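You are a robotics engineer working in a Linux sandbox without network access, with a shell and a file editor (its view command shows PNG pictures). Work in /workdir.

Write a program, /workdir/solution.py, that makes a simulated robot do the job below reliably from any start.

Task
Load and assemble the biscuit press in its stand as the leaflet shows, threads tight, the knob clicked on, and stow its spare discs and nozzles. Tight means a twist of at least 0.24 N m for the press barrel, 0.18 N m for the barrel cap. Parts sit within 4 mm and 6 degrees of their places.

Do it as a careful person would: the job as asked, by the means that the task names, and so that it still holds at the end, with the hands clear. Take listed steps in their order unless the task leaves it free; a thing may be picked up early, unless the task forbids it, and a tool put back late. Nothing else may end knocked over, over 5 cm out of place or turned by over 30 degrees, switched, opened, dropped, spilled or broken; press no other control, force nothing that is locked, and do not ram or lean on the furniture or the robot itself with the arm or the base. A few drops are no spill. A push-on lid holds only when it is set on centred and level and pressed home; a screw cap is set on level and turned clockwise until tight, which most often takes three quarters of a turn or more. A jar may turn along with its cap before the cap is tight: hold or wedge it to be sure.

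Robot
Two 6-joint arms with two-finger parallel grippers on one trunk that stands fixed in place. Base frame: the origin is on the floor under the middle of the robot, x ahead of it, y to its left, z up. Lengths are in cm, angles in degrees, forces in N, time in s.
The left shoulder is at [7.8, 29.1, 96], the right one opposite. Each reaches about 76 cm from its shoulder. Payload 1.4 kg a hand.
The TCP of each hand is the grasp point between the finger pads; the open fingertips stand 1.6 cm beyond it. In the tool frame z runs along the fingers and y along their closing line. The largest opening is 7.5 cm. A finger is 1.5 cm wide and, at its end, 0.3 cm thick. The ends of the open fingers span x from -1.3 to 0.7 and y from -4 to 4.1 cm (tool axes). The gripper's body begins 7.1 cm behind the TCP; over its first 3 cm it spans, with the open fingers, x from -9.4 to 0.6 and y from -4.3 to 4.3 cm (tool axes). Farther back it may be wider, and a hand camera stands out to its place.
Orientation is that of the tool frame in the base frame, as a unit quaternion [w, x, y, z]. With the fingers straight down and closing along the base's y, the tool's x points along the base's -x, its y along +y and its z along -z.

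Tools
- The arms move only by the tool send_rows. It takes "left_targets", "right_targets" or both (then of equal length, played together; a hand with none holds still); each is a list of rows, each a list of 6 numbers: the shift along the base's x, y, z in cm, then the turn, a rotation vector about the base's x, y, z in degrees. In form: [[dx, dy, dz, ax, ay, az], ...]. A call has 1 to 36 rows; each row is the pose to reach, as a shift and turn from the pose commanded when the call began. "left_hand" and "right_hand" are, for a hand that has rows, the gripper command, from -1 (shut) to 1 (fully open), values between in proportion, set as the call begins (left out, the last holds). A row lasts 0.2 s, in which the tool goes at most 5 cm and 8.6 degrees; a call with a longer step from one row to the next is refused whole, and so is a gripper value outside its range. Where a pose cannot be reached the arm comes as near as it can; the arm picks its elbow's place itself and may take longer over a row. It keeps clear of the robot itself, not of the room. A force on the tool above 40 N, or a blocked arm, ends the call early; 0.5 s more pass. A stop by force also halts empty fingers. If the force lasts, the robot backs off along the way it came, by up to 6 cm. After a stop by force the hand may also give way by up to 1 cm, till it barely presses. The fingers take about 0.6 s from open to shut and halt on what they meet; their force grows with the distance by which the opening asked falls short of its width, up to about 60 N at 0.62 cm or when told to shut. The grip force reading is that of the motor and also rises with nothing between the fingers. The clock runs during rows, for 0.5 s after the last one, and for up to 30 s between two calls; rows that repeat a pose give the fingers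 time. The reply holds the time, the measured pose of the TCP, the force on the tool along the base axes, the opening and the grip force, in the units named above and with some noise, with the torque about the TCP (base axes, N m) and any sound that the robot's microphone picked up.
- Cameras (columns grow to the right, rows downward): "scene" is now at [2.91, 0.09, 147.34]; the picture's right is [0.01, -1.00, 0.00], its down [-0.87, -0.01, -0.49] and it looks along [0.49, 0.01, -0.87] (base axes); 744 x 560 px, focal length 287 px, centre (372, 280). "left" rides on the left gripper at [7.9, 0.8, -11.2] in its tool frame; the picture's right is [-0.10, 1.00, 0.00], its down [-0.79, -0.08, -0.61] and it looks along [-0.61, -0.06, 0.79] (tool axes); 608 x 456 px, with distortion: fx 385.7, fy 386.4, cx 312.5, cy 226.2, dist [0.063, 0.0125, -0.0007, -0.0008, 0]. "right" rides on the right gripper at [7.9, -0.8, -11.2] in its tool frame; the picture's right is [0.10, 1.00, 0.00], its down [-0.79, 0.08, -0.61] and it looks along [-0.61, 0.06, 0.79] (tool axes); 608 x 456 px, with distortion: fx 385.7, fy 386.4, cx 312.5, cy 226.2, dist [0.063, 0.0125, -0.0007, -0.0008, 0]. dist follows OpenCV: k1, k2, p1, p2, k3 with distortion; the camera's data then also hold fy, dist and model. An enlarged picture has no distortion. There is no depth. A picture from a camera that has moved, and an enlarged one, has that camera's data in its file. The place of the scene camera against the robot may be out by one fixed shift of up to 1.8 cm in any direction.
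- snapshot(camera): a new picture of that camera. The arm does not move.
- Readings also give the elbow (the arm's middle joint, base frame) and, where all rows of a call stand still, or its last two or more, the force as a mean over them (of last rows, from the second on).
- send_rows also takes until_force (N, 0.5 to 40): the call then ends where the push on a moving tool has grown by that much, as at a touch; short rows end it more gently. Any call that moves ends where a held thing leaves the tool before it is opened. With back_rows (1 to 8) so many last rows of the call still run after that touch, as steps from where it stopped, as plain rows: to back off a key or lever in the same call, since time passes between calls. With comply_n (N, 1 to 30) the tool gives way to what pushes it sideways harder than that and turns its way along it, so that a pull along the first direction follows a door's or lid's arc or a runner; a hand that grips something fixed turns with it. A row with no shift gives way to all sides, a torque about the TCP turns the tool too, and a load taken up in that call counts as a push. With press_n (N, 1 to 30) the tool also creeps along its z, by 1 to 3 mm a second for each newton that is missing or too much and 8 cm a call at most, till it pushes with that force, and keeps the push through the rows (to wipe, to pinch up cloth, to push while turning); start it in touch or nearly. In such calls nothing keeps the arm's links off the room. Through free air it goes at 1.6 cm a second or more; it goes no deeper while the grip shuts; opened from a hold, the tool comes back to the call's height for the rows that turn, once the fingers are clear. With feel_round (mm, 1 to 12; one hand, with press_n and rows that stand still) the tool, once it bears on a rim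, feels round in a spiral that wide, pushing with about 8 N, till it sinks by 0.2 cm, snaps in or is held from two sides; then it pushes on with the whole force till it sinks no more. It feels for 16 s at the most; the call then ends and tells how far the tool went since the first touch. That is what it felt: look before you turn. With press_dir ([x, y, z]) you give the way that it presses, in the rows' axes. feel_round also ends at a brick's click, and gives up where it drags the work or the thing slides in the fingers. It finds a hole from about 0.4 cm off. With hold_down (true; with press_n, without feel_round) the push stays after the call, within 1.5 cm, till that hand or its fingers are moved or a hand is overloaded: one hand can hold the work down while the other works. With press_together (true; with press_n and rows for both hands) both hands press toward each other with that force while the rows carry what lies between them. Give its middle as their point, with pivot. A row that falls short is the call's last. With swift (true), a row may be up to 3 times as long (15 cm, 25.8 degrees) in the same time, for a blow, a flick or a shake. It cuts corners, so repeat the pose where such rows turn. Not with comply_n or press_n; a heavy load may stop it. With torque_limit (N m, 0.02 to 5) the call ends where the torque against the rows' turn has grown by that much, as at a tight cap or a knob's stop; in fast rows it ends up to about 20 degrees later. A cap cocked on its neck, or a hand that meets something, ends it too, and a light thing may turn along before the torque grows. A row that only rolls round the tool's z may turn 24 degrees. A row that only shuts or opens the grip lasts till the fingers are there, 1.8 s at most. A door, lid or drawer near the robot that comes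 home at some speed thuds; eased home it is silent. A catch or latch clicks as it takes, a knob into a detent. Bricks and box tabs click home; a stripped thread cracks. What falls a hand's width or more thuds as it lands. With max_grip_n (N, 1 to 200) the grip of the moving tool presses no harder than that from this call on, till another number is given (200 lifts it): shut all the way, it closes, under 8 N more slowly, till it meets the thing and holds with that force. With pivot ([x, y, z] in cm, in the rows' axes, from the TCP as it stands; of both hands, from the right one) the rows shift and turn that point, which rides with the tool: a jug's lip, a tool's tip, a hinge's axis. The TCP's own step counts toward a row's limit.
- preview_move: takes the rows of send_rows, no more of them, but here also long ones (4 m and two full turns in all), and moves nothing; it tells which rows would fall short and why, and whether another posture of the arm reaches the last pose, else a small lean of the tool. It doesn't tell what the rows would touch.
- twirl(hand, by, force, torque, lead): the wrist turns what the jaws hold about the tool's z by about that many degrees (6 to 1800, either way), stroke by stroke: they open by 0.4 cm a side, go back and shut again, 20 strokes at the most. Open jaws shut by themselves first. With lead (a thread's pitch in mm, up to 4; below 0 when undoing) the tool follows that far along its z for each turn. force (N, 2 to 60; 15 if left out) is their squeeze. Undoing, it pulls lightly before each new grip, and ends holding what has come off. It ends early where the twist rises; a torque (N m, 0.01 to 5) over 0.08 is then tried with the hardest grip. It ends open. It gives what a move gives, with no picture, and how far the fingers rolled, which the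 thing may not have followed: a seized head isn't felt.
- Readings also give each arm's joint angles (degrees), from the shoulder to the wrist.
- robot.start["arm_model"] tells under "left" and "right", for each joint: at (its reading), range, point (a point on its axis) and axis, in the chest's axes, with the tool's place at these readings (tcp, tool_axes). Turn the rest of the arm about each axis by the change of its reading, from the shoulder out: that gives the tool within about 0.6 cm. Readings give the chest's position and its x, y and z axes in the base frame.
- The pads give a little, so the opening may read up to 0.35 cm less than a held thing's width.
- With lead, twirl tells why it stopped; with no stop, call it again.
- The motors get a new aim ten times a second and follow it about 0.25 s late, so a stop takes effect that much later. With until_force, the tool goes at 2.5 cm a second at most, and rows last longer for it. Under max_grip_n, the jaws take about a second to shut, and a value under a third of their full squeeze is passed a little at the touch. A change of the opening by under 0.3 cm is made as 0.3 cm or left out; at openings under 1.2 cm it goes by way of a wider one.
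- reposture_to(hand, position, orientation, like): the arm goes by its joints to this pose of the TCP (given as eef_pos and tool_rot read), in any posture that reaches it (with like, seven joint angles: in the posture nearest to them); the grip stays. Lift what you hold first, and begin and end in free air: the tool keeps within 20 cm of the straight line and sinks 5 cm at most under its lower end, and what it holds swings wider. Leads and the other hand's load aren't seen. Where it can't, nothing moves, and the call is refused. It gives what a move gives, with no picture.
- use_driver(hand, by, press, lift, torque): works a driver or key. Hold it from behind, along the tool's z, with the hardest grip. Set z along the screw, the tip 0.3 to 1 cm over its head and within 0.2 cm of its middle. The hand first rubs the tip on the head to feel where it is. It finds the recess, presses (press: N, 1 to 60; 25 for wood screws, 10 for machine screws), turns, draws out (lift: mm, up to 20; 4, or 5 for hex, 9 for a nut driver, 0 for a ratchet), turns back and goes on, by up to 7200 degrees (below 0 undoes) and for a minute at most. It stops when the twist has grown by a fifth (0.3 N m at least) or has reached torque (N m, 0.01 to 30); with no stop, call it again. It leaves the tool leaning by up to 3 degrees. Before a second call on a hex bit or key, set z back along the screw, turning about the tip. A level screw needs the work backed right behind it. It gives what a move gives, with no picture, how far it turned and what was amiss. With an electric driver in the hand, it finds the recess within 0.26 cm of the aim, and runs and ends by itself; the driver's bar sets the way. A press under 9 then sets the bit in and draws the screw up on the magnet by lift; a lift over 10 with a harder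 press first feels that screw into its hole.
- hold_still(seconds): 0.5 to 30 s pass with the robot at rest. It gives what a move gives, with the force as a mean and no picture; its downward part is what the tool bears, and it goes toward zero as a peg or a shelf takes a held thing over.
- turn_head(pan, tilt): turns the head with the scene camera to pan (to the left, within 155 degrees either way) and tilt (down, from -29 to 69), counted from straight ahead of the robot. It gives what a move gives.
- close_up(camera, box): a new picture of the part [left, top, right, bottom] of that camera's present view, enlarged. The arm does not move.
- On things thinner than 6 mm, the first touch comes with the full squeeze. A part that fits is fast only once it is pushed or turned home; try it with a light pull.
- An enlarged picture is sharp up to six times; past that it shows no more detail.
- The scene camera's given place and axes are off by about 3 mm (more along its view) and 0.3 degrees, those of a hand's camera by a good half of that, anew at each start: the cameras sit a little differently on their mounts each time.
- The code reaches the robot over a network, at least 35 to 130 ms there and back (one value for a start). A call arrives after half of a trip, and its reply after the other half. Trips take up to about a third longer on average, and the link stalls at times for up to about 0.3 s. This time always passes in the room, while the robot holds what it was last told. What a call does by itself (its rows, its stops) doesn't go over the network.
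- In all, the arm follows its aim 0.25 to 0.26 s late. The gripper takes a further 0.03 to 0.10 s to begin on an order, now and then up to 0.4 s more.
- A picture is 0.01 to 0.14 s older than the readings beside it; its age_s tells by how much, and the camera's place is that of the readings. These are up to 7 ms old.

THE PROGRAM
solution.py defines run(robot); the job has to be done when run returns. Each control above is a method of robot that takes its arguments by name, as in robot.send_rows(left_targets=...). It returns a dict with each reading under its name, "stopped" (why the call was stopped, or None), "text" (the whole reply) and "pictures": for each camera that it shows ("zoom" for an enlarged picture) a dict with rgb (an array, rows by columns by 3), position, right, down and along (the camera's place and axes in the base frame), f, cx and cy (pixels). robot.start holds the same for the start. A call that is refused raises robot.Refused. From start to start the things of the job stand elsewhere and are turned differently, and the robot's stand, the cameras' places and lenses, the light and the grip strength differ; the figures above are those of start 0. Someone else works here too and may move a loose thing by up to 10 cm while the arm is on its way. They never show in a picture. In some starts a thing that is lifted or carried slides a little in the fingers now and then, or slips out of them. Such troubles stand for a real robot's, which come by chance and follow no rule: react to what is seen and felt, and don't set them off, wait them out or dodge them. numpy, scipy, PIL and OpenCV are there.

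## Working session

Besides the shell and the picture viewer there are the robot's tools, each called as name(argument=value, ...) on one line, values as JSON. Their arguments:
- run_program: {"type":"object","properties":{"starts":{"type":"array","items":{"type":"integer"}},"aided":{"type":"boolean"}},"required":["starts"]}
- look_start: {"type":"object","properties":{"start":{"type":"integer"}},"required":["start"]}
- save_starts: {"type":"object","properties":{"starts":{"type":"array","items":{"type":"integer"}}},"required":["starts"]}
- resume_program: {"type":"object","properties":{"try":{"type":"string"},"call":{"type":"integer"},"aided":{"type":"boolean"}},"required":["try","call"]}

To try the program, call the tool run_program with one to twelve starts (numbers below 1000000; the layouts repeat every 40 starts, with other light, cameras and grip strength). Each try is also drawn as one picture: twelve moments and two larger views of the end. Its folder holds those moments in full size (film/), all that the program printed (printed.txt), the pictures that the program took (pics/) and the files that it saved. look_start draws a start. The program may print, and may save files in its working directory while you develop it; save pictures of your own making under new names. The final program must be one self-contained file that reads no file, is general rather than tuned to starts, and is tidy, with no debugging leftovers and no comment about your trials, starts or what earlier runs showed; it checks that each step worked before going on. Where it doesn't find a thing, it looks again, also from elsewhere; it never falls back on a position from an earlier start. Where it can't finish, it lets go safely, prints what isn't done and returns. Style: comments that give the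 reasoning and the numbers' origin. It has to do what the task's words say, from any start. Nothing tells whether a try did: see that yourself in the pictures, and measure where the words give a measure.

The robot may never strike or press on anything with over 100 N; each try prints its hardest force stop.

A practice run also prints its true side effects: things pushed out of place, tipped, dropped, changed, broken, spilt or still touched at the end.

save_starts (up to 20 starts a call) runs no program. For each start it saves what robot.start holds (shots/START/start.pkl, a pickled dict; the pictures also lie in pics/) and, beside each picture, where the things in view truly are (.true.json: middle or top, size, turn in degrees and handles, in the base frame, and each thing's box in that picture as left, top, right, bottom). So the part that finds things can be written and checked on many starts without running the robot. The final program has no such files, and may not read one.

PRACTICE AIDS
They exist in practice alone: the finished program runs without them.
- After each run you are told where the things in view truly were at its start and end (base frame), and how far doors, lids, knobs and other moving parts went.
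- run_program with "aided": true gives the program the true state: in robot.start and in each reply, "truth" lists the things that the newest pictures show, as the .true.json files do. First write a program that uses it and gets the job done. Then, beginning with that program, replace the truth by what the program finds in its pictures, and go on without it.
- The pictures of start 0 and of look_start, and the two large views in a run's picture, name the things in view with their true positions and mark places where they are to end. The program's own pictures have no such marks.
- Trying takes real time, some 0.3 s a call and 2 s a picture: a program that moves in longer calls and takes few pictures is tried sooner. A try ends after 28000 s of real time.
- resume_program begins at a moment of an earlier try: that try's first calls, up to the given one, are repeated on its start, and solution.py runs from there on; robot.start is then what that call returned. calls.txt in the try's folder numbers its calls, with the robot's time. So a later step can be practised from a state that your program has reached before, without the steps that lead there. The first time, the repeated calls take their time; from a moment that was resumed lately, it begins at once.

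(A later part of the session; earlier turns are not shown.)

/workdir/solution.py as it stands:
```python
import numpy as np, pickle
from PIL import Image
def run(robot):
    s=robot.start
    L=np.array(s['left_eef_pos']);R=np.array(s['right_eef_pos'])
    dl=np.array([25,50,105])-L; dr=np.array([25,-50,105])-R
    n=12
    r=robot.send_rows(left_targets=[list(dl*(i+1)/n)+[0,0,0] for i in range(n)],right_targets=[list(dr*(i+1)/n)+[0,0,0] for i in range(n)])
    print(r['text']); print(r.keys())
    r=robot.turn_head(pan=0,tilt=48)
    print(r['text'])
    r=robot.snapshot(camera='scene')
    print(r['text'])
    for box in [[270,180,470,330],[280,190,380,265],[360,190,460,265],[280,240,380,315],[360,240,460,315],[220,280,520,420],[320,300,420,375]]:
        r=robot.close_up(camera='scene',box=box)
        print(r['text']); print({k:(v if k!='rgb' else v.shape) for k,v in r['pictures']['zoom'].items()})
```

View /workdir/runs/004_start0/film.png

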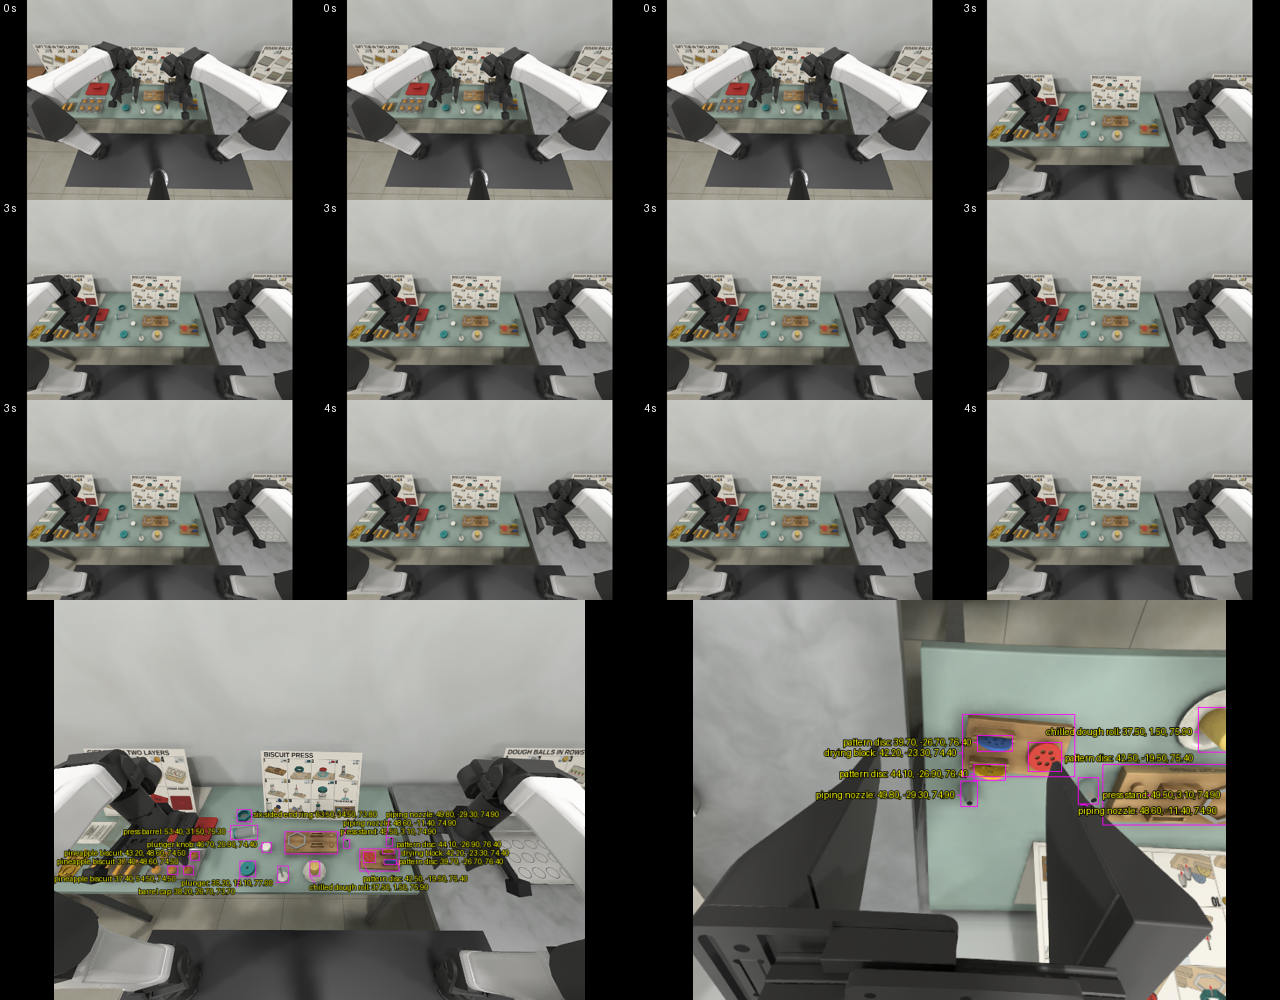

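View /workdir/runs/004_start0/pics/004_zoom.png

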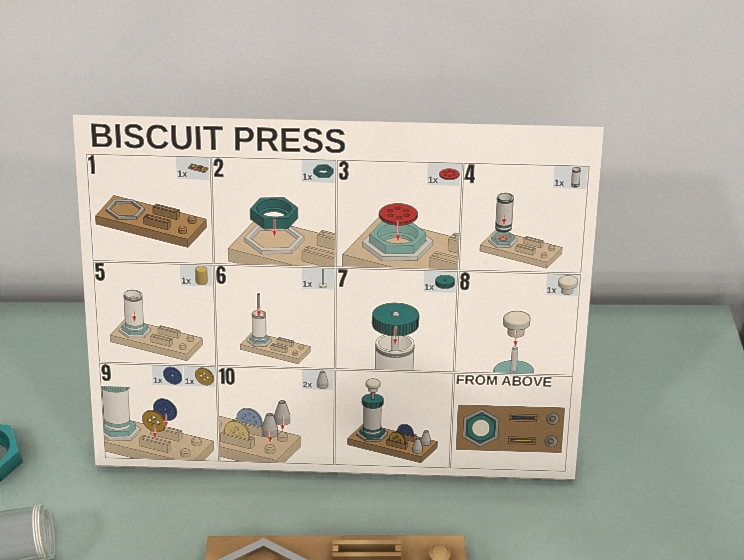

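View /workdir/runs/004_start0/pics/005_zoom.png

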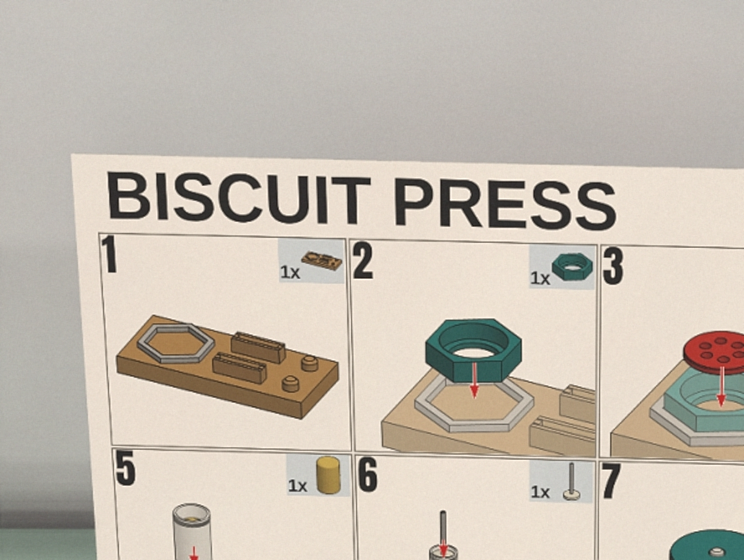

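View /workdir/runs/004_start0/pics/006_zoom.png

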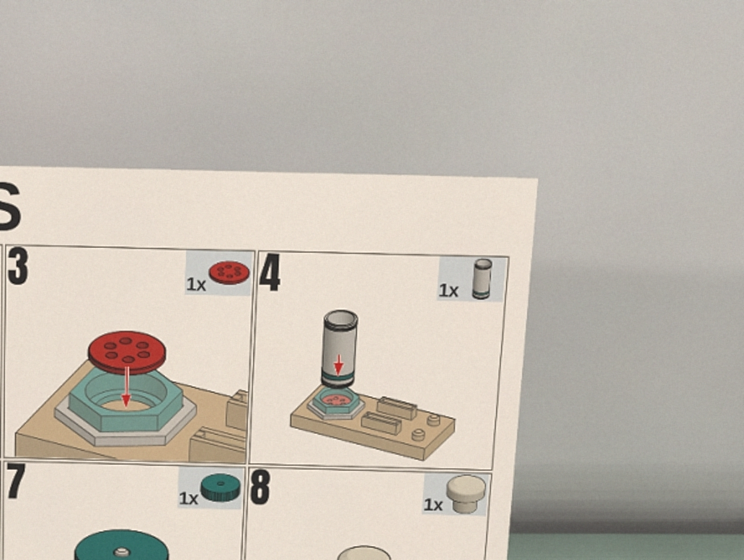

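View /workdir/runs/004_start0/pics/009_zoom.png

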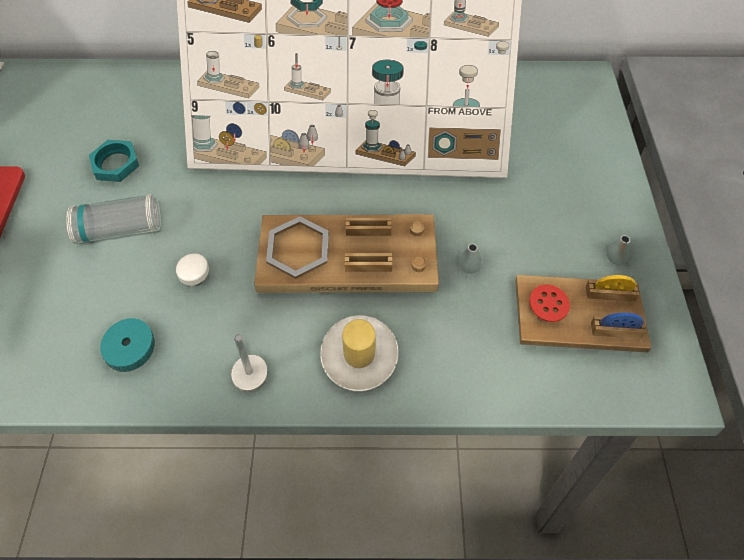

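View /workdir/runs/004_start0/pics/010_zoom.png

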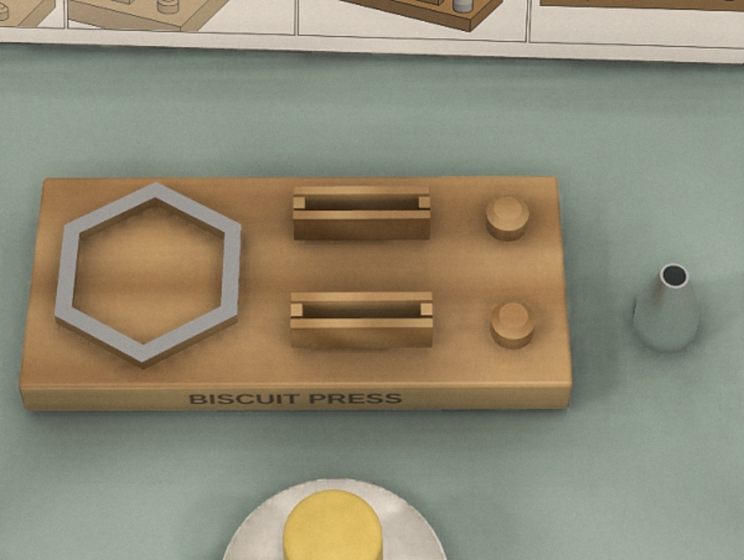

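View /workdir/runs/004_start0/pics/007_zoom.png

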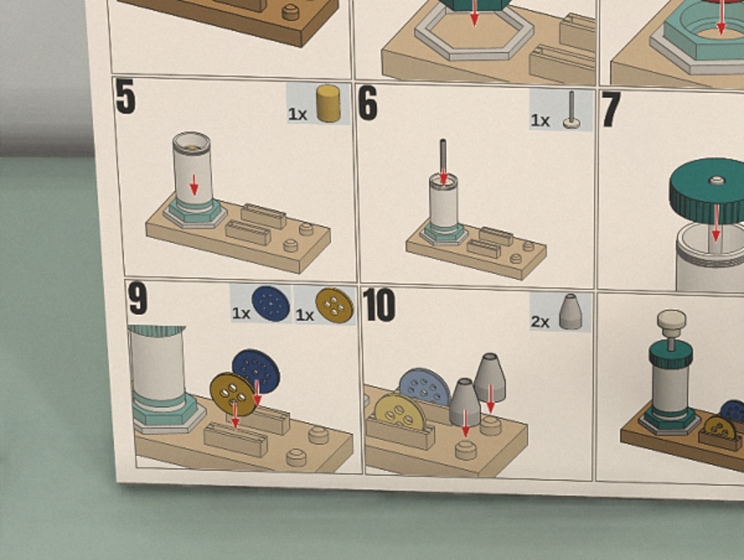

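View /workdir/runs/004_start0/pics/008_zoom.png

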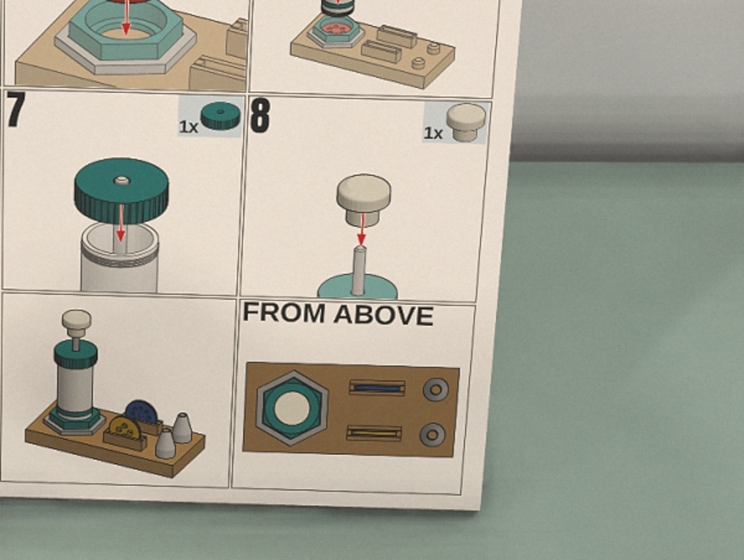

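```bash
cd /workdir; python3 -c "
import json,pickle,numpy as np
from collections import defaultdict
D=defaultdict(list)
for s in range(40):
    th={}
    for c in ['scene','left','right']:
        d=json.load(open(f'shots/{s}/pics/000_{c}.true.json'))
        for t in d['things']:
            th[(t['name'],tuple(t['centre']))]=t
    for t in th.values(): D[t['name']].append(t)
    if s>=30: print(s,'; '.join(f\"{t['name'].split()[-1]} {t['centre'][:2]} y{t['yaw']:.0f}\" for t in th.values() if 'bisc' not in t['name']))
for n,v in D.items():
    C=np.array([t['centre'] for t in v])
    print(n,len(v),C.min(0),C.max(0),set(tuple(t['size']) for t in v), set(t['tilt'] for t in v), set(k for t in v for k in t))
print(sorted(t['yaw'] for t in D['press stand']))
print(sorted(t['yaw'] for t in D['drying block']))
"
```

```text
30 stand [45.5, -7.1] y-90; ring [38.9, 23.4] y101; disc [52.0, -27.5] y-100; disc [52.8, -35.0] y-100; disc [48.5, -34.3] y-100; roll [33.1, 1.9] y99; plunger [43.8, 32.8] y-25; nozzle [35.3, -6.5] y-48; nozzle [40.0, -22.1] y171; barrel [41.9, 11.6] y170; cap [49.3, 21.6] y-69; knob [63.1, 27.0] y-62; saucer [33.1, 1.9] y99; block [51.3, -31.2] y-100
31 stand [40.1, -1.5] y-81; ring [24.8, 14.2] y117; disc [42.3, -19.2] y-87; disc [44.8, -26.3] y-87; disc [40.4, -26.6] y-87; roll [26.4, -0.1] y104; plunger [21.3, 35.1] y-60; nozzle [20.2, -10.2] y150; nozzle [30.0, -28.4] y-162; barrel [42.4, 30.3] y95; cap [32.5, 29.3] y112; knob [40.2, 16.8] y11; saucer [26.4, -0.1] y104; block [42.5, -23.0] y-87; leaflet [58.1, -0.1] y-90
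32 stand [36.4, -1.6] y-8; ring [51.9, 36.6] y-108; disc [32.1, -16.9] y-91; disc [34.0, -24.2] y-91; disc [29.6, -24.1] y-91; roll [34.4, 18.5] y109; plunger [39.3, 29.0] y80; nozzle [47.2, -13.6] y94; nozzle [23.7, -22.6] y-129; barrel [28.6, 29.2] y-168; cap [41.8, 41.5] y-82; knob [25.7, 39.8] y-103; saucer [34.4, 18.5] y109; block [32.0, -20.7] y-91; leaflet [62.9, 4.0] y-90; lid [46.0, 59.5] y-90
33 stand [36.9, 2.5] y-80; ring [20.9, 34.7] y132; disc [37.2, -13.9] y-85; disc [40.0, -20.9] y-85; disc [35.6, -21.3] y-85; roll [23.5, 14.1] y104; plunger [37.6, 26.5] y-166; nozzle [32.1, 18.6] y-116; nozzle [29.8, -16.2] y-169; barrel [43.4, 40.0] y-61; cap [41.0, 18.9] y-179; knob [57.0, 30.5] y-160; saucer [23.5, 14.1] y104; block [37.6, -17.6] y-85
34 stand [42.6, -1.6] y-102; ring [37.8, 25.7] y-161; disc [40.2, -18.9] y-104; disc [40.5, -26.5] y-104; disc [36.2, -25.4] y-104; roll [26.5, 10.3] y92; plunger [46.3, 26.1] y55; nozzle [48.7, -25.0] y-107; nozzle [30.3, -21.4] y-111; barrel [49.6, 37.5] y8; cap [28.4, 22.3] y-62; knob [45.0, 15.0] y-139; block [39.3, -22.6] y-104; saucer [26.5, 10.3] y92
35 stand [38.1, -2.5] y-73; ring [40.0, 20.0] y-89; disc [34.7, -19.2] y-82; disc [37.8, -26.2] y-82; disc [33.4, -26.8] y-82; roll [22.0, -2.1] y91; plunger [48.2, 35.8] y122; nozzle [44.6, -22.0] y-14; nozzle [24.6, -14.3] y-87; barrel [27.5, 16.6] y-177; cap [26.8, 30.9] y91; knob [29.6, 24.7] y173; block [35.2, -23.0] y-82; saucer [22.0, -2.1] y91; leaflet [57.9, -1.0] y-90
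36 stand [48.3, 3.5] y103; ring [34.4, 24.9] y137; disc [41.7, -16.0] y-69; disc [46.3, -22.1] y-69; disc [42.1, -23.7] y-69; roll [32.1, 7.4] y79; plunger [44.3, 21.9] y94; nozzle [31.6, -2.9] y124; nozzle [52.8, -15.6] y-147; barrel [50.1, 33.0] y-64; cap [40.2, 37.6] y-26; knob [30.8, 35.6] y-25; saucer [32.1, 7.4] y79; block [43.1, -19.6] y-69
37 stand [49.1, -12.1] y-91; ring [64.4, 24.8] y132; disc [52.3, -32.1] y-88; roll [37.6, -10.4] y87; plunger [36.0, 4.2] y130; nozzle [37.8, -18.3] y154; nozzle [44.8, -27.2] y-153; barrel [58.3, -6.1] y82; cap [46.1, 15.9] y-166; knob [57.8, 7.1] y179
38 stand [54.3, -6.8] y-79; ring [38.3, -8.5] y123; disc [46.4, -27.2] y-98; disc [47.4, -34.8] y-98; disc [43.0, -34.1] y-98; roll [39.1, 1.4] y90; plunger [45.4, 29.5] y105; nozzle [59.4, -26.6] y31; nozzle [35.9, -17.1] y-16; barrel [50.3, 11.9] y-146; cap [37.6, 26.3] y137; knob [59.3, 26.6] y-168; saucer [39.1, 1.4] y90; block [45.8, -31.0] y-98
39 stand [43.3, -9.4] y-108; ring [35.5, 11.8] y-93; disc [43.3, -29.6] y-100; disc [44.0, -37.1] y-100; disc [39.7, -36.3] y-100; roll [26.8, -4.5] y95; plunger [27.7, 6.7] y-105; nozzle [29.2, -27.2] y-11; nozzle [51.2, -34.9] y107; barrel [41.5, 24.0] y-124; cap [46.3, 12.6] y1; knob [24.9, -19.8] y-108; saucer [26.8, -4.5] y95; block [42.6, -33.3] y-100; leaflet [63.7, -8.6] y-90
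press stand 40 [ 30.1 -12.8  74.9] [54.3 11.9 74.9] {(21.0, 9.5, 3.8)} {0} {'centre', 'foot_top_z', 'name', 'size', 'yaw', 'box', 'tilt'}
six-sided end ring 40 [20.1 -9.7 73.8] [70.8 42.8 73.8] {(5.6, 6.5, 1.6)} {0} {'centre', 'foot_top_z', 'name', 'size', 'yaw', 'box', 'tilt'}
pattern disc 114 [ 27.8 -39.7  75.4] [60.2 -3.7 76.4] {(4.4, 4.4, 0.4)} {0, 93} {'centre', 'foot_top_z', 'name', 'size', 'yaw', 'box', 'tilt'}
chilled dough roll 40 [ 17.4 -10.4  75.9] [41.2 18.5 75.9] {(3.5, 3.5, 5.0)} {0} {'centre', 'foot_top_z', 'name', 'size', 'yaw', 'box', 'tilt'}
plunger 39 [ 20.2 -10.4  77.6] [56.1 42.4 77.6] {(3.8, 3.8, 9.2)} {0} {'centre', 'foot_top_z', 'name', 'size', 'yaw', 'box', 'tilt'}
piping nozzle 79 [ 18.6 -39.5  74.9] [60.6 23.  74.9] {(2.5, 2.4, 3.8)} {0} {'centre', 'foot_top_z', 'name', 'size', 'yaw', 'box', 'tilt'}
press barrel 40 [24.4 -6.1 75.3] [64.7 45.8 75.3] {(4.5, 4.5, 10.0)} {90} {'centre', 'foot_top_z', 'name', 'size', 'yaw', 'box', 'tilt'}
barrel cap 40 [26.8 11.8 73.7] [66.8 41.5 73.7] {(5.4, 5.4, 1.5)} {0} {'centre', 'foot_top_z', 'name', 'size', 'yaw', 'box', 'tilt'}
plunger knob 39 [ 18.  -22.5  74.4] [63.1 44.5 74.4] {(3.6, 3.6, 2.9)} {0} {'centre', 'foot_top_z', 'name', 'size', 'yaw', 'box', 'tilt'}
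saucer 38 [17.4 -6.8 73.6] [39.1 18.5 73.6] {(8.4, 8.2, 1.1)} {0} {'centre', 'foot_top_z', 'name', 'size', 'yaw', 'box', 'tilt'}
drying block 35 [ 30.2 -36.1  74.4] [51.4 -7.5 74.4] {(14.0, 8.0, 2.8)} {0} {'centre', 'foot_top_z', 'name', 'size', 'yaw', 'box', 'tilt'}
pineapple biscuit 71 [22.3 38.6 74.5] [43.2 59.5 74.5] {(3.0, 3.0, 2.1)} {0} {'centre', 'foot_top_z', 'name', 'size', 'yaw', 'tilt'}
leaflet 21 [ 53.5 -12.1  86.3] [69.1  4.  86.3] {(42.0, 19.3, 26.5)} {0} {'centre', 'foot_top_z', 'name', 'size', 'yaw', 'box', 'tilt'}
biscuit sheet 2 [40.3 44.5 73.4] [40.3 49.5 73.4] {(19.0, 12.5, 0.8)} {0} {'centre', 'foot_top_z', 'name', 'size', 'yaw', 'tilt'}
tub lid 1 [46.  59.5 74.7] [46.  59.5 74.7] {(17.5, 12.5, 3.5)} {0} {'centre', 'foot_top_z', 'name', 'size', 'yaw', 'tilt'}
[-108.0, -105.0, -105.0, -102.0, -102.0, -98.0, -98.0, -94.0, -93.0, -93.0, -92.0, -92.0, -91.0, -91.0, -91.0, -91.0, -90.0, -90.0, -89.0, -89.0, -87.0, -86.0, -86.0, -85.0, -83.0, -82.0, -82.0, -81.0, -80.0, -80.0, -79.0, -77.0, -77.0, -73.0, -71.0, -8.0, 83.0, 88.0, 94.0, 103.0]
[-122.0, -107.0, -107.0, -106.0, -104.0, -103.0, -100.0, -100.0, -100.0, -98.0, -98.0, -95.0, -94.0, -93.0, -93.0, -93.0, -92.0, -91.0, -91.0, -91.0, -90.0, -89.0, -88.0, -87.0, -87.0, -87.0, -86.0, -85.0, -83.0, -83.0, -82.0, -82.0, -81.0, -76.0, -69.0]
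```

```bash
cd /workdir; mkdir -p dev view; python3 -c "
import pickle,numpy as np,cv2
ims=[]
for s in range(40):
    st=pickle.load(open(f'shots/{s}/start.pkl','rb'))
    im=st['pictures']['left']['rgb'][40:330]
    im=cv2.resize(im,(304,145),interpolation=cv2.INTER_AREA).copy()
    cv2.putText(im,str(s),(3,14),0,0.5,(255,255,0),1)
    ims.append(im)
M=np.vstack([np.hstack(ims[i*5:i*5+5]) for i in range(8)])
cv2.imwrite('view/m.png',M[...,::-1])
for s in range(0,40,5):
    st=pickle.load(open(f'shots/{s}/start.pkl','rb'))
    print(s,[(k,p['f'],p.get('fy'),p['cx'],p['cy'],p.get('dist')) for k,p in st['pictures'].items()])
"
```

```text
0 [('scene', 286.9, None, 372.0, 280.0, None), ('right', 385.7, 386.4, 312.5, 226.2, array([ 0.063 ,  0.0125, -0.0007, -0.0008,  0.    ])), ('left', 385.7, 386.4, 312.5, 226.2, array([ 0.063 ,  0.0125, -0.0007, -0.0008,  0.    ]))]
5 [('scene', 347.6, None, 372.0, 280.0, None), ('right', 385.7, 386.4, 312.5, 226.2, array([ 0.063 ,  0.0125, -0.0007, -0.0008,  0.    ])), ('left', 385.7, 386.4, 312.5, 226.2, array([ 0.063 ,  0.0125, -0.0007, -0.0008,  0.    ]))]
10 [('scene', 324.0, None, 372.0, 280.0, None), ('right', 385.7, 386.4, 312.5, 226.2, array([ 0.063 ,  0.0125, -0.0007, -0.0008,  0.    ])), ('left', 385.7, 386.4, 312.5, 226.2, array([ 0.063 ,  0.0125, -0.0007, -0.0008,  0.    ]))]
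15 [('scene', 336.5, None, 372.0, 280.0, None), ('right', 385.7, 386.4, 312.5, 226.2, array([ 0.063 ,  0.0125, -0.0007, -0.0008,  0.    ])), ('left', 385.7, 386.4, 312.5, 226.2, array([ 0.063 ,  0.0125, -0.0007, -0.0008,  0.    ]))]
20 [('scene', 378.1, None, 372.0, 280.0, None), ('right', 385.7, 386.4, 312.5, 226.2, array([ 0.063 ,  0.0125, -0.0007, -0.0008,  0.    ])), ('left', 385.7, 386.4, 312.5, 226.2, array([ 0.063 ,  0.0125, -0.0007, -0.0008,  0.    ]))]
25 [('scene', 372.9, None, 372.0, 280.0, None), ('right', 385.7, 386.4, 312.5, 226.2, array([ 0.063 ,  0.0125, -0.0007, -0.0008,  0.    ])), ('left', 385.7, 386.4, 312.5, 226.2, array([ 0.063 ,  0.0125, -0.0007, -0.0008,  0.    ]))]
30 [('scene', 322.9, None, 372.0, 280.0, None), ('right', 385.7, 386.4, 312.5, 226.2, array([ 0.063 ,  0.0125, -0.0007, -0.0008,  0.    ])), ('left', 385.7, 386.4, 312.5, 226.2, array([ 0.063 ,  0.0125, -0.0007, -0.0008,  0.    ]))]
35 [('scene', 310.4, None, 372.0, 280.0, None), ('right', 385.7, 386.4, 312.5, 226.2, array([ 0.063 ,  0.0125, -0.0007, -0.0008,  0.    ])), ('left', 385.7, 386.4, 312.5, 226.2, array([ 0.063 ,  0.0125, -0.0007, -0.0008,  0.    ]))]
```

View /workdir/view/m.png

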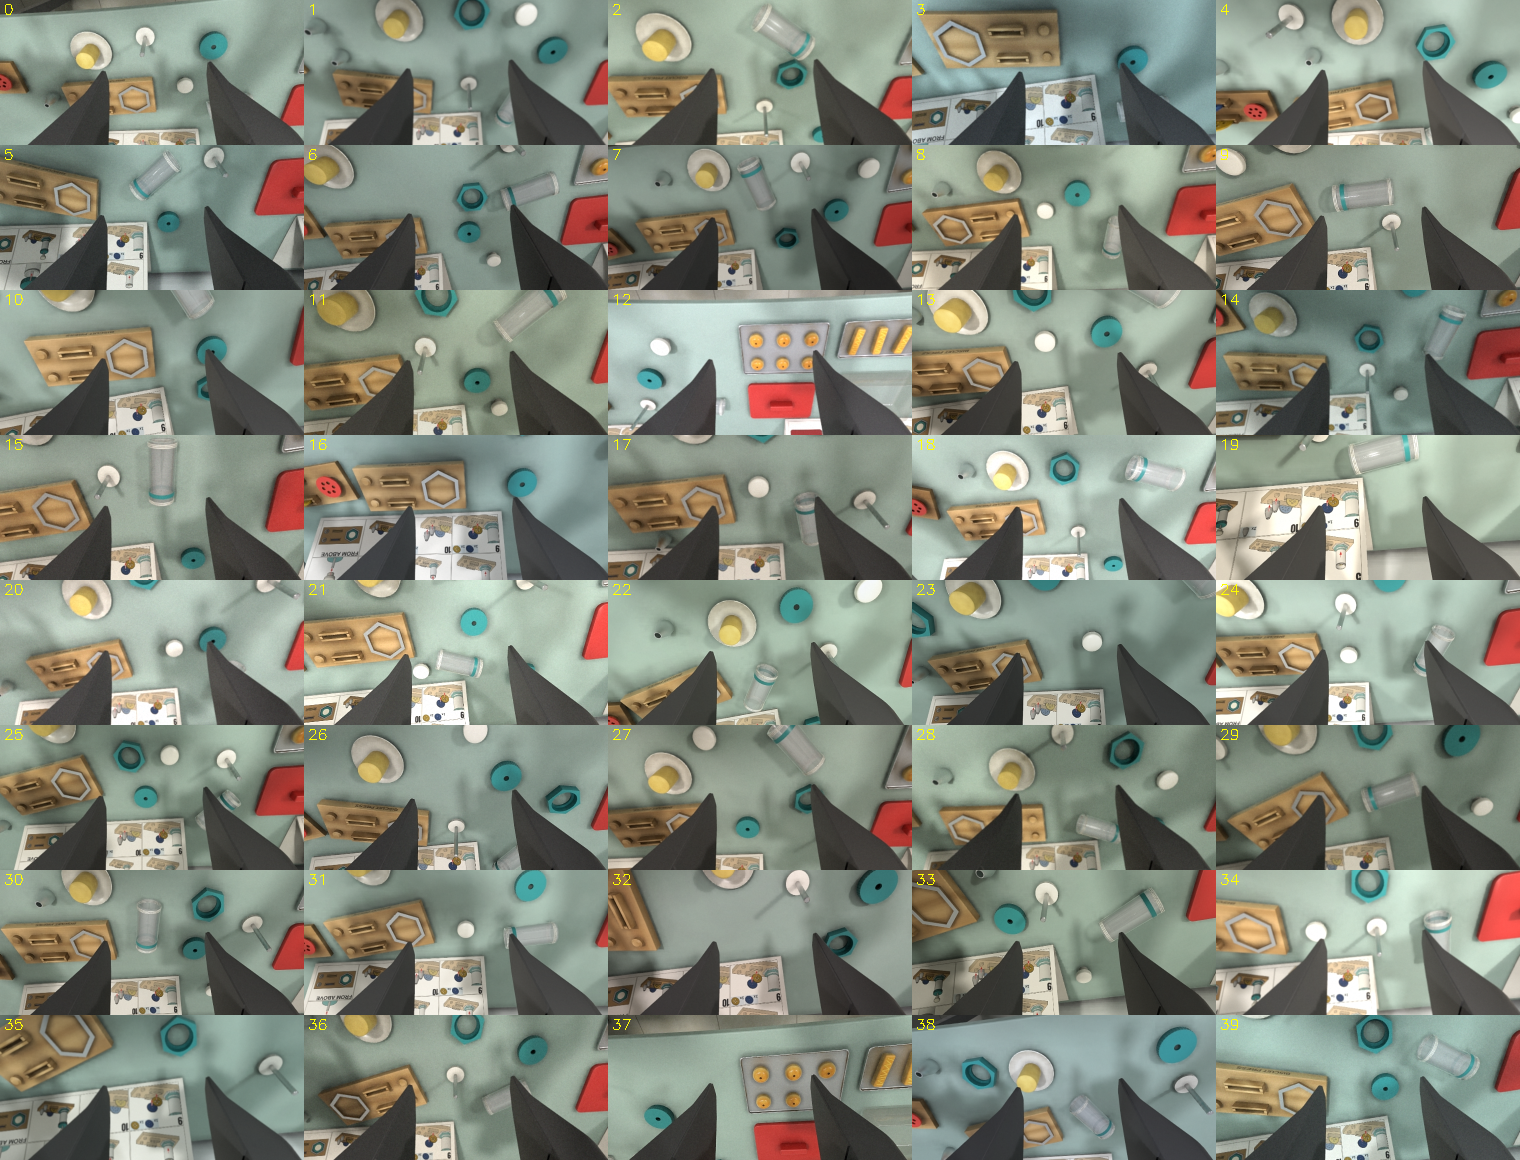

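```bash
cd /workdir; cat > dev/kin0.py <<'EOF'
import numpy as np, pickle
from scipy.spatial.transform import Rotation as Rot
np.set_printoptions(precision=3,suppress=True,linewidth=160)
def fk(m,q):
    R=np.eye(3);t=np.zeros(3);pts=[];axs=[]
    for a,p,d in zip(np.array(m['axis']),np.array(m['point']),np.radians(np.array(q)-m['at'])):
        pts.append(R@p+t);axs.append(R@a)
        Ri=Rot.from_rotvec(a*d).as_matrix()
        t=t+R@(p-Ri@p);R=R@Ri
    return R@m['tcp']+t,R@np.array(m['tool_axes']).T,np.array(pts),np.array(axs)
for s in [0,7,12]:
  st=pickle.load(open(f'shots/{s}/start.pkl','rb'))
  for h in ['left','right']:
    p,R,pts,axs=fk(st['arm_model'][h],[0,0,0,90,90,90,0])
    print(s,h,p,R.ravel(),'\n',pts.ravel(),'\n',axs.ravel())
    q=st[h+'_tool_rot']; Rt=Rot.from_quat([*q[1:],q[0]]).as_matrix()
    pic=st['pictures'][h]
    print('cam',Rt.T@(pic['position']-st[h+'_eef_pos']),(Rt.T@np.array([pic['right'],pic['down'],pic['along']]).T).T.ravel())
EOF
python3 dev/kin0.py
```

```text
0 left [28.097 29.995  8.371] [-1.  0. -0.  0.  1. -0.  0. -0. -1.] 
 [ 6.    30.    -4.09   7.999 29.992  0.     7.999 29.992  0.     8.001 29.996 26.397 32.502 29.997 32.397 36.453 30.004 25.001 32.498 30.    21.466] 
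 [ 0.  0. -1.  0.  1.  0.  0.  0.  0.  0.  1.  0.  0.  1.  0.  1. -0. -0.  0.  0.  1.]
cam [  7.932   0.75  -11.326] [-0.098  0.995  0.001 -0.786 -0.077 -0.613 -0.61  -0.061  0.79 ]
0 right [ 28.095 -30.001   8.372] [-1.  0. -0.  0.  1. -0.  0. -0. -1.] 
 [  6.    -30.     -4.09    7.997 -29.997   0.      7.997 -29.997   0.      7.998 -29.996  26.397  32.496 -29.998  32.402  36.451 -30.004  24.997  32.496
 -29.997  21.47 ] 
 [ 0.  0.  1.  0.  1.  0.  0.  0.  0.  0.  1.  0.  0.  1. -0. -1.  0.  0. -0. -0. -1.]
cam [  7.917  -0.774 -11.176] [ 0.096  0.995  0.001 -0.787  0.076 -0.612 -0.609  0.058  0.791]
7 left [28.101 30.003  8.371] [-1.  0.  0. -0.  1. -0. -0. -0. -1.] 
 [ 6.    30.    -4.09   8.    29.994  0.     8.    29.994  0.     8.    30.002 26.401 32.497 29.993 32.396 36.445 29.993 24.996 32.502 29.998 21.465] 
 [ 0.  0. -1.  0.  1.  0.  0.  0.  0.  0.  1. -0.  0.  1. -0.  1. -0.  0. -0.  0.  1.]
cam [  7.874   0.782 -11.367] [-0.097  0.995  0.001 -0.787 -0.076 -0.612 -0.609 -0.06   0.791]
7 right [ 28.107 -30.002   8.372] [-1.  0. -0.  0.  1. -0.  0. -0. -1.] 
 [  6.    -30.     -4.09    7.997 -29.997   0.      7.997 -29.997   0.      7.999 -29.997  26.397  32.504 -29.994  32.397  36.451 -29.999  25.003  32.502
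 -29.997  21.476] 
 [ 0.  0.  1.  0.  1.  0.  0.  0.  0.  0.  1. -0.  0.  1. -0. -1. -0.  0. -0. -0. -1.]
cam [  7.873  -0.788 -11.207] [ 0.097  0.995  0.    -0.787  0.077 -0.612 -0.61   0.059  0.791]
12 left [28.098 30.001  8.371] [-1. -0. -0. -0.  1. -0.  0. -0. -1.] 
 [ 6.    30.    -4.09   7.998 29.999  0.     7.998 29.999  0.     8.002 30.    26.396 32.496 29.996 32.397 36.452 29.999 25.    32.501 30.    21.467] 
 [ 0.  0. -1. -0.  1.  0.  0.  0.  0. -0.  1.  0. -0.  1. -0.  1.  0. -0.  0.  0.  1.]
cam [  7.876   0.737 -11.376] [-0.096  0.995  0.001 -0.787 -0.075 -0.613 -0.61  -0.06   0.79 ]
12 right [ 28.101 -30.003   8.368] [-1.  0.  0.  0.  1. -0. -0. -0. -1.] 
 [  6.    -30.     -4.09    8.    -30.003   0.      8.    -30.003   0.      8.    -30.002  26.396  32.495 -29.995  32.399  36.446 -29.996  25.005  32.499
 -30.006  21.468] 
 [ 0.  0.  1. -0.  1.  0.  0.  0.  0. -0.  1. -0. -0.  1.  0. -1. -0. -0.  0. -0. -1.]
cam [  7.889  -0.777 -11.169] [ 0.099  0.995  0.001 -0.785  0.079 -0.614 -0.611  0.06   0.789]
```

```bash
cd /workdir; cat > dev/base0.py <<'EOF'
import numpy as np, pickle, os, time
from scipy.spatial.transform import Rotation
np.set_printoptions(precision=2,suppress=True,linewidth=160)
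def rot(v): return Rotation.from_rotvec(np.radians(v)).as_matrix()
def rotvec(R): return np.degrees(Rotation.from_matrix(R).as_rotvec())
def rx(a): return rot([a,0,0])
def ry(a): return rot([0,a,0])
def rz(a): return rot([0,0,a])
DOWN=np.diag([-1.,1,-1])
LO=np.array([-148,-88,2,-88,2,-118.]);HI=np.array([173,118,175,88,178,118.])
def fk(side,q):
    s=1 if side=='right' else -1
    A=rz(s*q[0]); p=np.array([6,-30*s,96.])+A@[2,0,0]+A@ry(q[1])@[0,0,26.4]+A@ry(q[1]+q[2]-90)@[24.5,0,6]
    B=A@ry(q[1]+q[2]+q[3]-180); p=p+B@[0,0,-7.4]
    R=B@rx(-s*(q[4]-90))@rz(-s*q[5])@DOWN
    return p+R@[4.4,0,16.63],R
def ik(side,p,R):
    s=1 if side=='right' else -1
    P=p-R@[4.4,0,16.63]-[6,-30*s,96.]
    az=np.degrees(np.arctan2(P[1],P[0]))
    a,b,c=Rotation.from_matrix(rz(-az)@R@DOWN).as_euler('YXZ',degrees=True)
    r=np.hypot(P[0],P[1])-2+7.4*np.sin(np.radians(a)); h=P[2]+7.4*np.cos(np.radians(a))
    d=np.hypot(r,h);l2=np.hypot(24.5,6)
    if d>26.4+l2: return None
    q1=np.degrees(np.arctan2(r,h)-np.arccos((26.4**2+d*d-l2*l2)/(2*26.4*d)))
    q3=np.degrees(np.arccos((d*d-26.4**2-l2*l2)/(2*26.4*l2))+np.arctan2(6,24.5))
    return np.array([s*az,q1,q3,a+180-q1-q3,90-s*b,-s*c])
def margin(q): return -99 if q is None else min((q-LO).min(),(HI-q).min(),q[2]-25)
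class Bot:
    def __init__(s,robot): s.robot=robot;s.r=robot.start;s.log=[('start',{},s.r)]
    def call(s,name,**k):
        r=getattr(s.robot,name)(**k); s.log.append((name,k,r))
        if 'left_eef_pos' in r: s.r=r
        return r
    def pose(s,h):
        q=s.r[h+'_tool_rot']; return np.array(s.r[h+'_eef_pos']),Rotation.from_quat([*q[1:],q[0]]).as_matrix()
    def q(s,h): return np.delete(np.array(s.r[h+'_joint angles']),2)
    def joint_move(s,h,q1,settle=2,**k):
        q0=s.q(h);p0,R0=fk(h,q0)
        for n in range(2,80):
            P=[fk(h,q0+(q1-q0)*i/n) for i in range(n+1)]
            if all(np.linalg.norm(a[0]-b[0])<4 and np.linalg.norm(rotvec(a[1]@b[1].T))<8 for a,b in zip(P,P[1:])): break
        P=P[1:]+[P[-1]]*settle
        while P:
            c,P=P[:20],P[20:]
            r=s.call('send_rows',**{h+'_targets':[[*map(float,p-p0),*map(float,rotvec(R@R0.T))] for p,R in c]},**k)
            p0,R0=c[-1]
            if r['stopped'] or 'reach' in r['text']: print('STOP',r['stopped'],[l for l in r['text'].split('\n') if 'reach' in l])
        return r
    def save(s,name='log.pkl'):
        pickle.dump([(n,k,{a:b for a,b in r.items()}) for n,k,r in s.log],open(name,'wb'))
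def project(pic,X):
    d=np.array(X)-pic['position']; z=d@pic['along']
    return np.array([pic['cx']+pic['f']*(d@pic['right'])/z,pic['cy']+pic['f']*(d@pic['down'])/z])
EOF
cat > dev/exp1.py <<'EOF'
def look_pose(h,T,dist,az,tilt):
    R=rz(az)@ry(-tilt)@DOWN
    c=np.array([7.9,0.8 if h=='left' else -0.8,-11.2]); d=np.array([-0.78,-0.06 if h=='left' else 0.06,0.62])
    return np.array(T)-R@(c+d*dist),R
def run(robot):
    print(os.getcwd(),os.listdir('.'),os.path.exists('/workdir/dev'),os.cpu_count())
    b=Bot(robot)
    b.joint_move('left',np.array([-45,0,95,80,90,0.]))
    b.joint_move('right',np.array([-45,0,95,80,90,0.]))
    b.call('turn_head',pan=0,tilt=58)
    r=b.call('snapshot',camera='scene'); th=r['truth']; print(type(th), th if isinstance(th,dict) else th[:2])
    pic=r['pictures']['scene']
    T={}
    for t in th:
        T.setdefault(t['name'],t['centre'])
        if t['name'] in('leaflet','pineapple biscuit','saucer','pattern disc'): continue
        u,v=project(pic,t['centre'])
        b.call('close_up',camera='scene',box=[u-62,v-46.7,u+62,v+46.7])
    for h,names in (('left',['press stand','press barrel','barrel cap','plunger knob','plunger','six-sided end ring','chilled dough roll']),('right',['press stand','drying block','piping nozzle'])):
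        for n in names:
            C=np.array(T[n]); az0=np.degrees(np.arctan2(C[1]-(30 if h=='left' else -30),C[0]-6))
            for daz,tilt,dist in ([(0,0,27),(-45,0,27),(45,0,27),(0,-15,27),(0,18,30)] if n in('press stand','drying block') else [(0,5,27),(50,5,27)]):
                p,R=look_pose(h,C,dist,az0+daz,tilt)
                p[2]=max(p[2],86)
                q=ik(h,p,R)
                if margin(q)<2: print('skip',h,n,daz,tilt,q);continue
                b.joint_move(h,q,settle=4)
                r=b.call('snapshot',camera=h); pic=r['pictures'][h]
                u,v=project(pic,C); w=200 if n=='press stand' else 150 if n in('drying block','press barrel','plunger') else 90
                u=np.clip(u,w,608-w);v=np.clip(v,w*.75,456-w*.75)
                b.call('close_up',camera=h,box=[u-w,v-w*.75,u+w,v+w*.75])
                print(len(b.log)-1,h,n,daz,tilt,b.pose(h)[0]-p,b.q(h)-q)
        b.joint_move(h,np.array([-45,0,95,80,90,0.]))
    b.save()
EOF
cat dev/base0.py dev/exp1.py > solution.py; python3 -c "
import sys;sys.path.insert(0,'dev')
from base0 import *
st=pickle.load(open('shots/3/start.pkl','rb'))
for h in ['left','right']:
    q=np.delete(st[h+'_joint angles'],2);p,R=fk(h,q);print(p,st[h+'_eef_pos'],ik(h,p,R),q)
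"
```

```text
[31.33 11.55 95.24] [31.37, 11.56, 95.23] [31.8 16.5 91.8 70.8 89.8 31.1] [31.8 16.5 91.8 70.8 89.8 31.1]
[ 30.74 -12.51  95.31] [30.7, -12.49, 95.35] [30.6 14.4 94.4 70.4 89.  29.6] [30.6 14.4 94.4 70.4 89.  29.6]
```

run_program(starts=[9], aided=true)

```text
start 9: the program crashed; ended at 70 s after 77 calls; force stops 0; side effects: none; picture: runs/005_start9/film.png
truly, at the start (base frame, cm): press stand middle [44.6, -1.9, 74.9], turned -80.0 degrees; six-sided end ring middle [29.5, 21.8, 73.8], turned 70.0 degrees; pattern disc middle [42.0, -18.1, 75.4], turned -87.0 degrees; pattern disc middle [44.4, -25.3, 76.4], turned -87.0 degrees; pattern disc middle [40.1, -25.5, 76.4], turned -87.0 degrees; chilled dough roll middle [29.1, 10.0, 75.9], turned 93.0 degrees; plunger middle [47.8, 24.3, 77.6], turned 13.0 degrees; piping nozzle middle [30.6, -7.6, 74.9], turned -70.0 degrees; piping nozzle middle [25.8, -15.2, 74.9], turned 140.0 degrees; press barrel middle [40.6, 19.6, 75.3], turned 91.0 degrees; barrel cap middle [31.3, 34.1, 73.7], turned 106.0 degrees; plunger knob middle [33.6, 0.5, 74.4], turned -49.0 degrees; saucer middle [29.1, 10.0, 73.6], turned 93.0 degrees; drying block middle [42.2, -21.9, 74.4], turned -87.0 degrees; pineapple biscuit middle [33.2, 48.6, 74.5], turned 170.0 degrees; pineapple biscuit middle [27.3, 48.6, 74.5], turned -70.0 degrees
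truly, at the end (base frame, cm): press stand middle [44.6, -1.9, 74.9], turned -80.0 degrees; six-sided end ring middle [29.5, 21.8, 73.8], turned 70.0 degrees; pattern disc middle [42.0, -18.1, 75.4], turned -87.0 degrees; pattern disc middle [44.4, -25.3, 76.4], turned -87.0 degrees; pattern disc middle [40.1, -25.5, 76.4], turned -87.0 degrees; chilled dough roll middle [29.1, 10.0, 75.9], turned 93.0 degrees; plunger middle [47.8, 24.3, 77.6], turned 13.0 degrees; piping nozzle middle [30.6, -7.6, 74.9], turned -70.0 degrees; piping nozzle middle [25.8, -15.2, 74.9], turned 140.0 degrees; press barrel middle [40.6, 19.6, 75.3], turned 91.0 degrees; barrel cap middle [31.3, 34.1, 73.7], turned 106.0 degrees; plunger knob middle [33.6, 0.5, 74.4], turned -49.0 degrees; drying block middle [42.2, -21.9, 74.4], turned -87.0 degrees; saucer middle [29.1, 10.0, 73.6], turned 93.0 degrees; pineapple biscuit middle [27.3, 48.6, 74.5], turned -70.0 degrees; pineapple biscuit middle [27.3, 54.5, 74.5], turned -110.0 degrees
8 -1.93 -1.24]
STOP None ["left hand out of reach, approached as far as the arm can: row 5 (row 5: the arm would meet the robot's body; short by 0.7 cm and 1.0 degrees)"]
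34 left barrel cap 0 5 [ 5.23 -4.29  0.96] [14.94 11.56 -9.76 -1.61  3.07 24.42]
37 left barrel cap 50 5 [-0.04 -0.02  0.48] [-1.32 -2.1   0.58 -0.4  -1.88 -3.56]
40 left plunger knob 0 5 [-1.33  1.18 -0.41] [ 1.37 -2.13  3.66 -0.43  2.44  2.87]
43 left plunger knob 50 5 [ 0.43 -1.04  0.21] [ 0.53  0.35 -1.19 -1.3   0.34 -1.37]
46 left plunger 0 5 [-0.07  0.28 -0.96] [ 0.62  2.49 -0.48 -0.12  2.53  1.98]
49 left plunger 50 5 [ 0.02 -0.26  0.91] [ 0.62 -3.3   2.26 -2.35  0.27 -0.92]
STOP None ["left hand out of reach, approached as far as the arm can: row 7 (row 7: the arm would meet the robot's body; short by 3.0 cm and 8.0 degrees)"]
52 left six-sided end ring 0 5 [ 5.58 -2.49  2.04] [  2.06  13.67 -13.49  -0.29   3.99  18.89]
STOP None ["left hand out of reach, approached as far as the arm can: row 4 (row 4: the arm would meet the robot's body; short by 1.1 cm and 4.0 degrees)"]
55 left six-sided end ring 50 5 [0.79 2.75 0.37] [ -7.52  -0.84  -0.19   0.74  -1.2  -20.23]
STOP None ["left hand out of reach, approached as far as the arm can: row 6 (row 6: the arm would meet the robot's body; short by 0.2 cm and 7.0 degrees)"]
58 left chilled dough roll 0 5 [-0.71  0.04  0.2 ] [-2.43 -1.46  0.7   1.66  1.91 22.35]
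STOP None ["left hand out of reach, approached as far as the arm can: row 3 (row 3: the arm would meet the robot's body; short by 0.5 cm and 1.0 degrees)"]
61 left chilled dough roll 50 5 [ 0.88  3.52 -0.05] [ -6.8   -4.1    4.3   -1.04  -1.95 -18.14]
65 right press stand 0 0 [-0.52 -0.07  0.84] [-0.05 -3.14  2.58 -1.03 -0.9   0.1 ]
68 right press stand -45 0 [ 0.48  0.06 -0.21] [-0.56  0.96 -1.03 -0.23 -0.7  -2.1 ]
71 right press stand 45 0 [-0.63 -0.19 -0.28] [ 0.18 -1.97  3.82 -2.75  0.4   1.73]
74 right press stand 0 -15 [ 0.85  0.04 -0.08] [-0.51  0.57 -1.37 -0.39 -0.17 -1.89]
77 right press stand 0 18 [-0.35 -0.33 -0.6 ] [ 0.47  2.03 -1.24  2.11  1.19  0.13]
Traceback (most recent call last):
  File "solution.py", line 75, in run
    C=np.array(T[n]); az0=np.degrees(np.arctan2(C[1]-(30 if h=='left' else -30),C[0]-6))
               ~^^^
KeyError: 'drying block'
```

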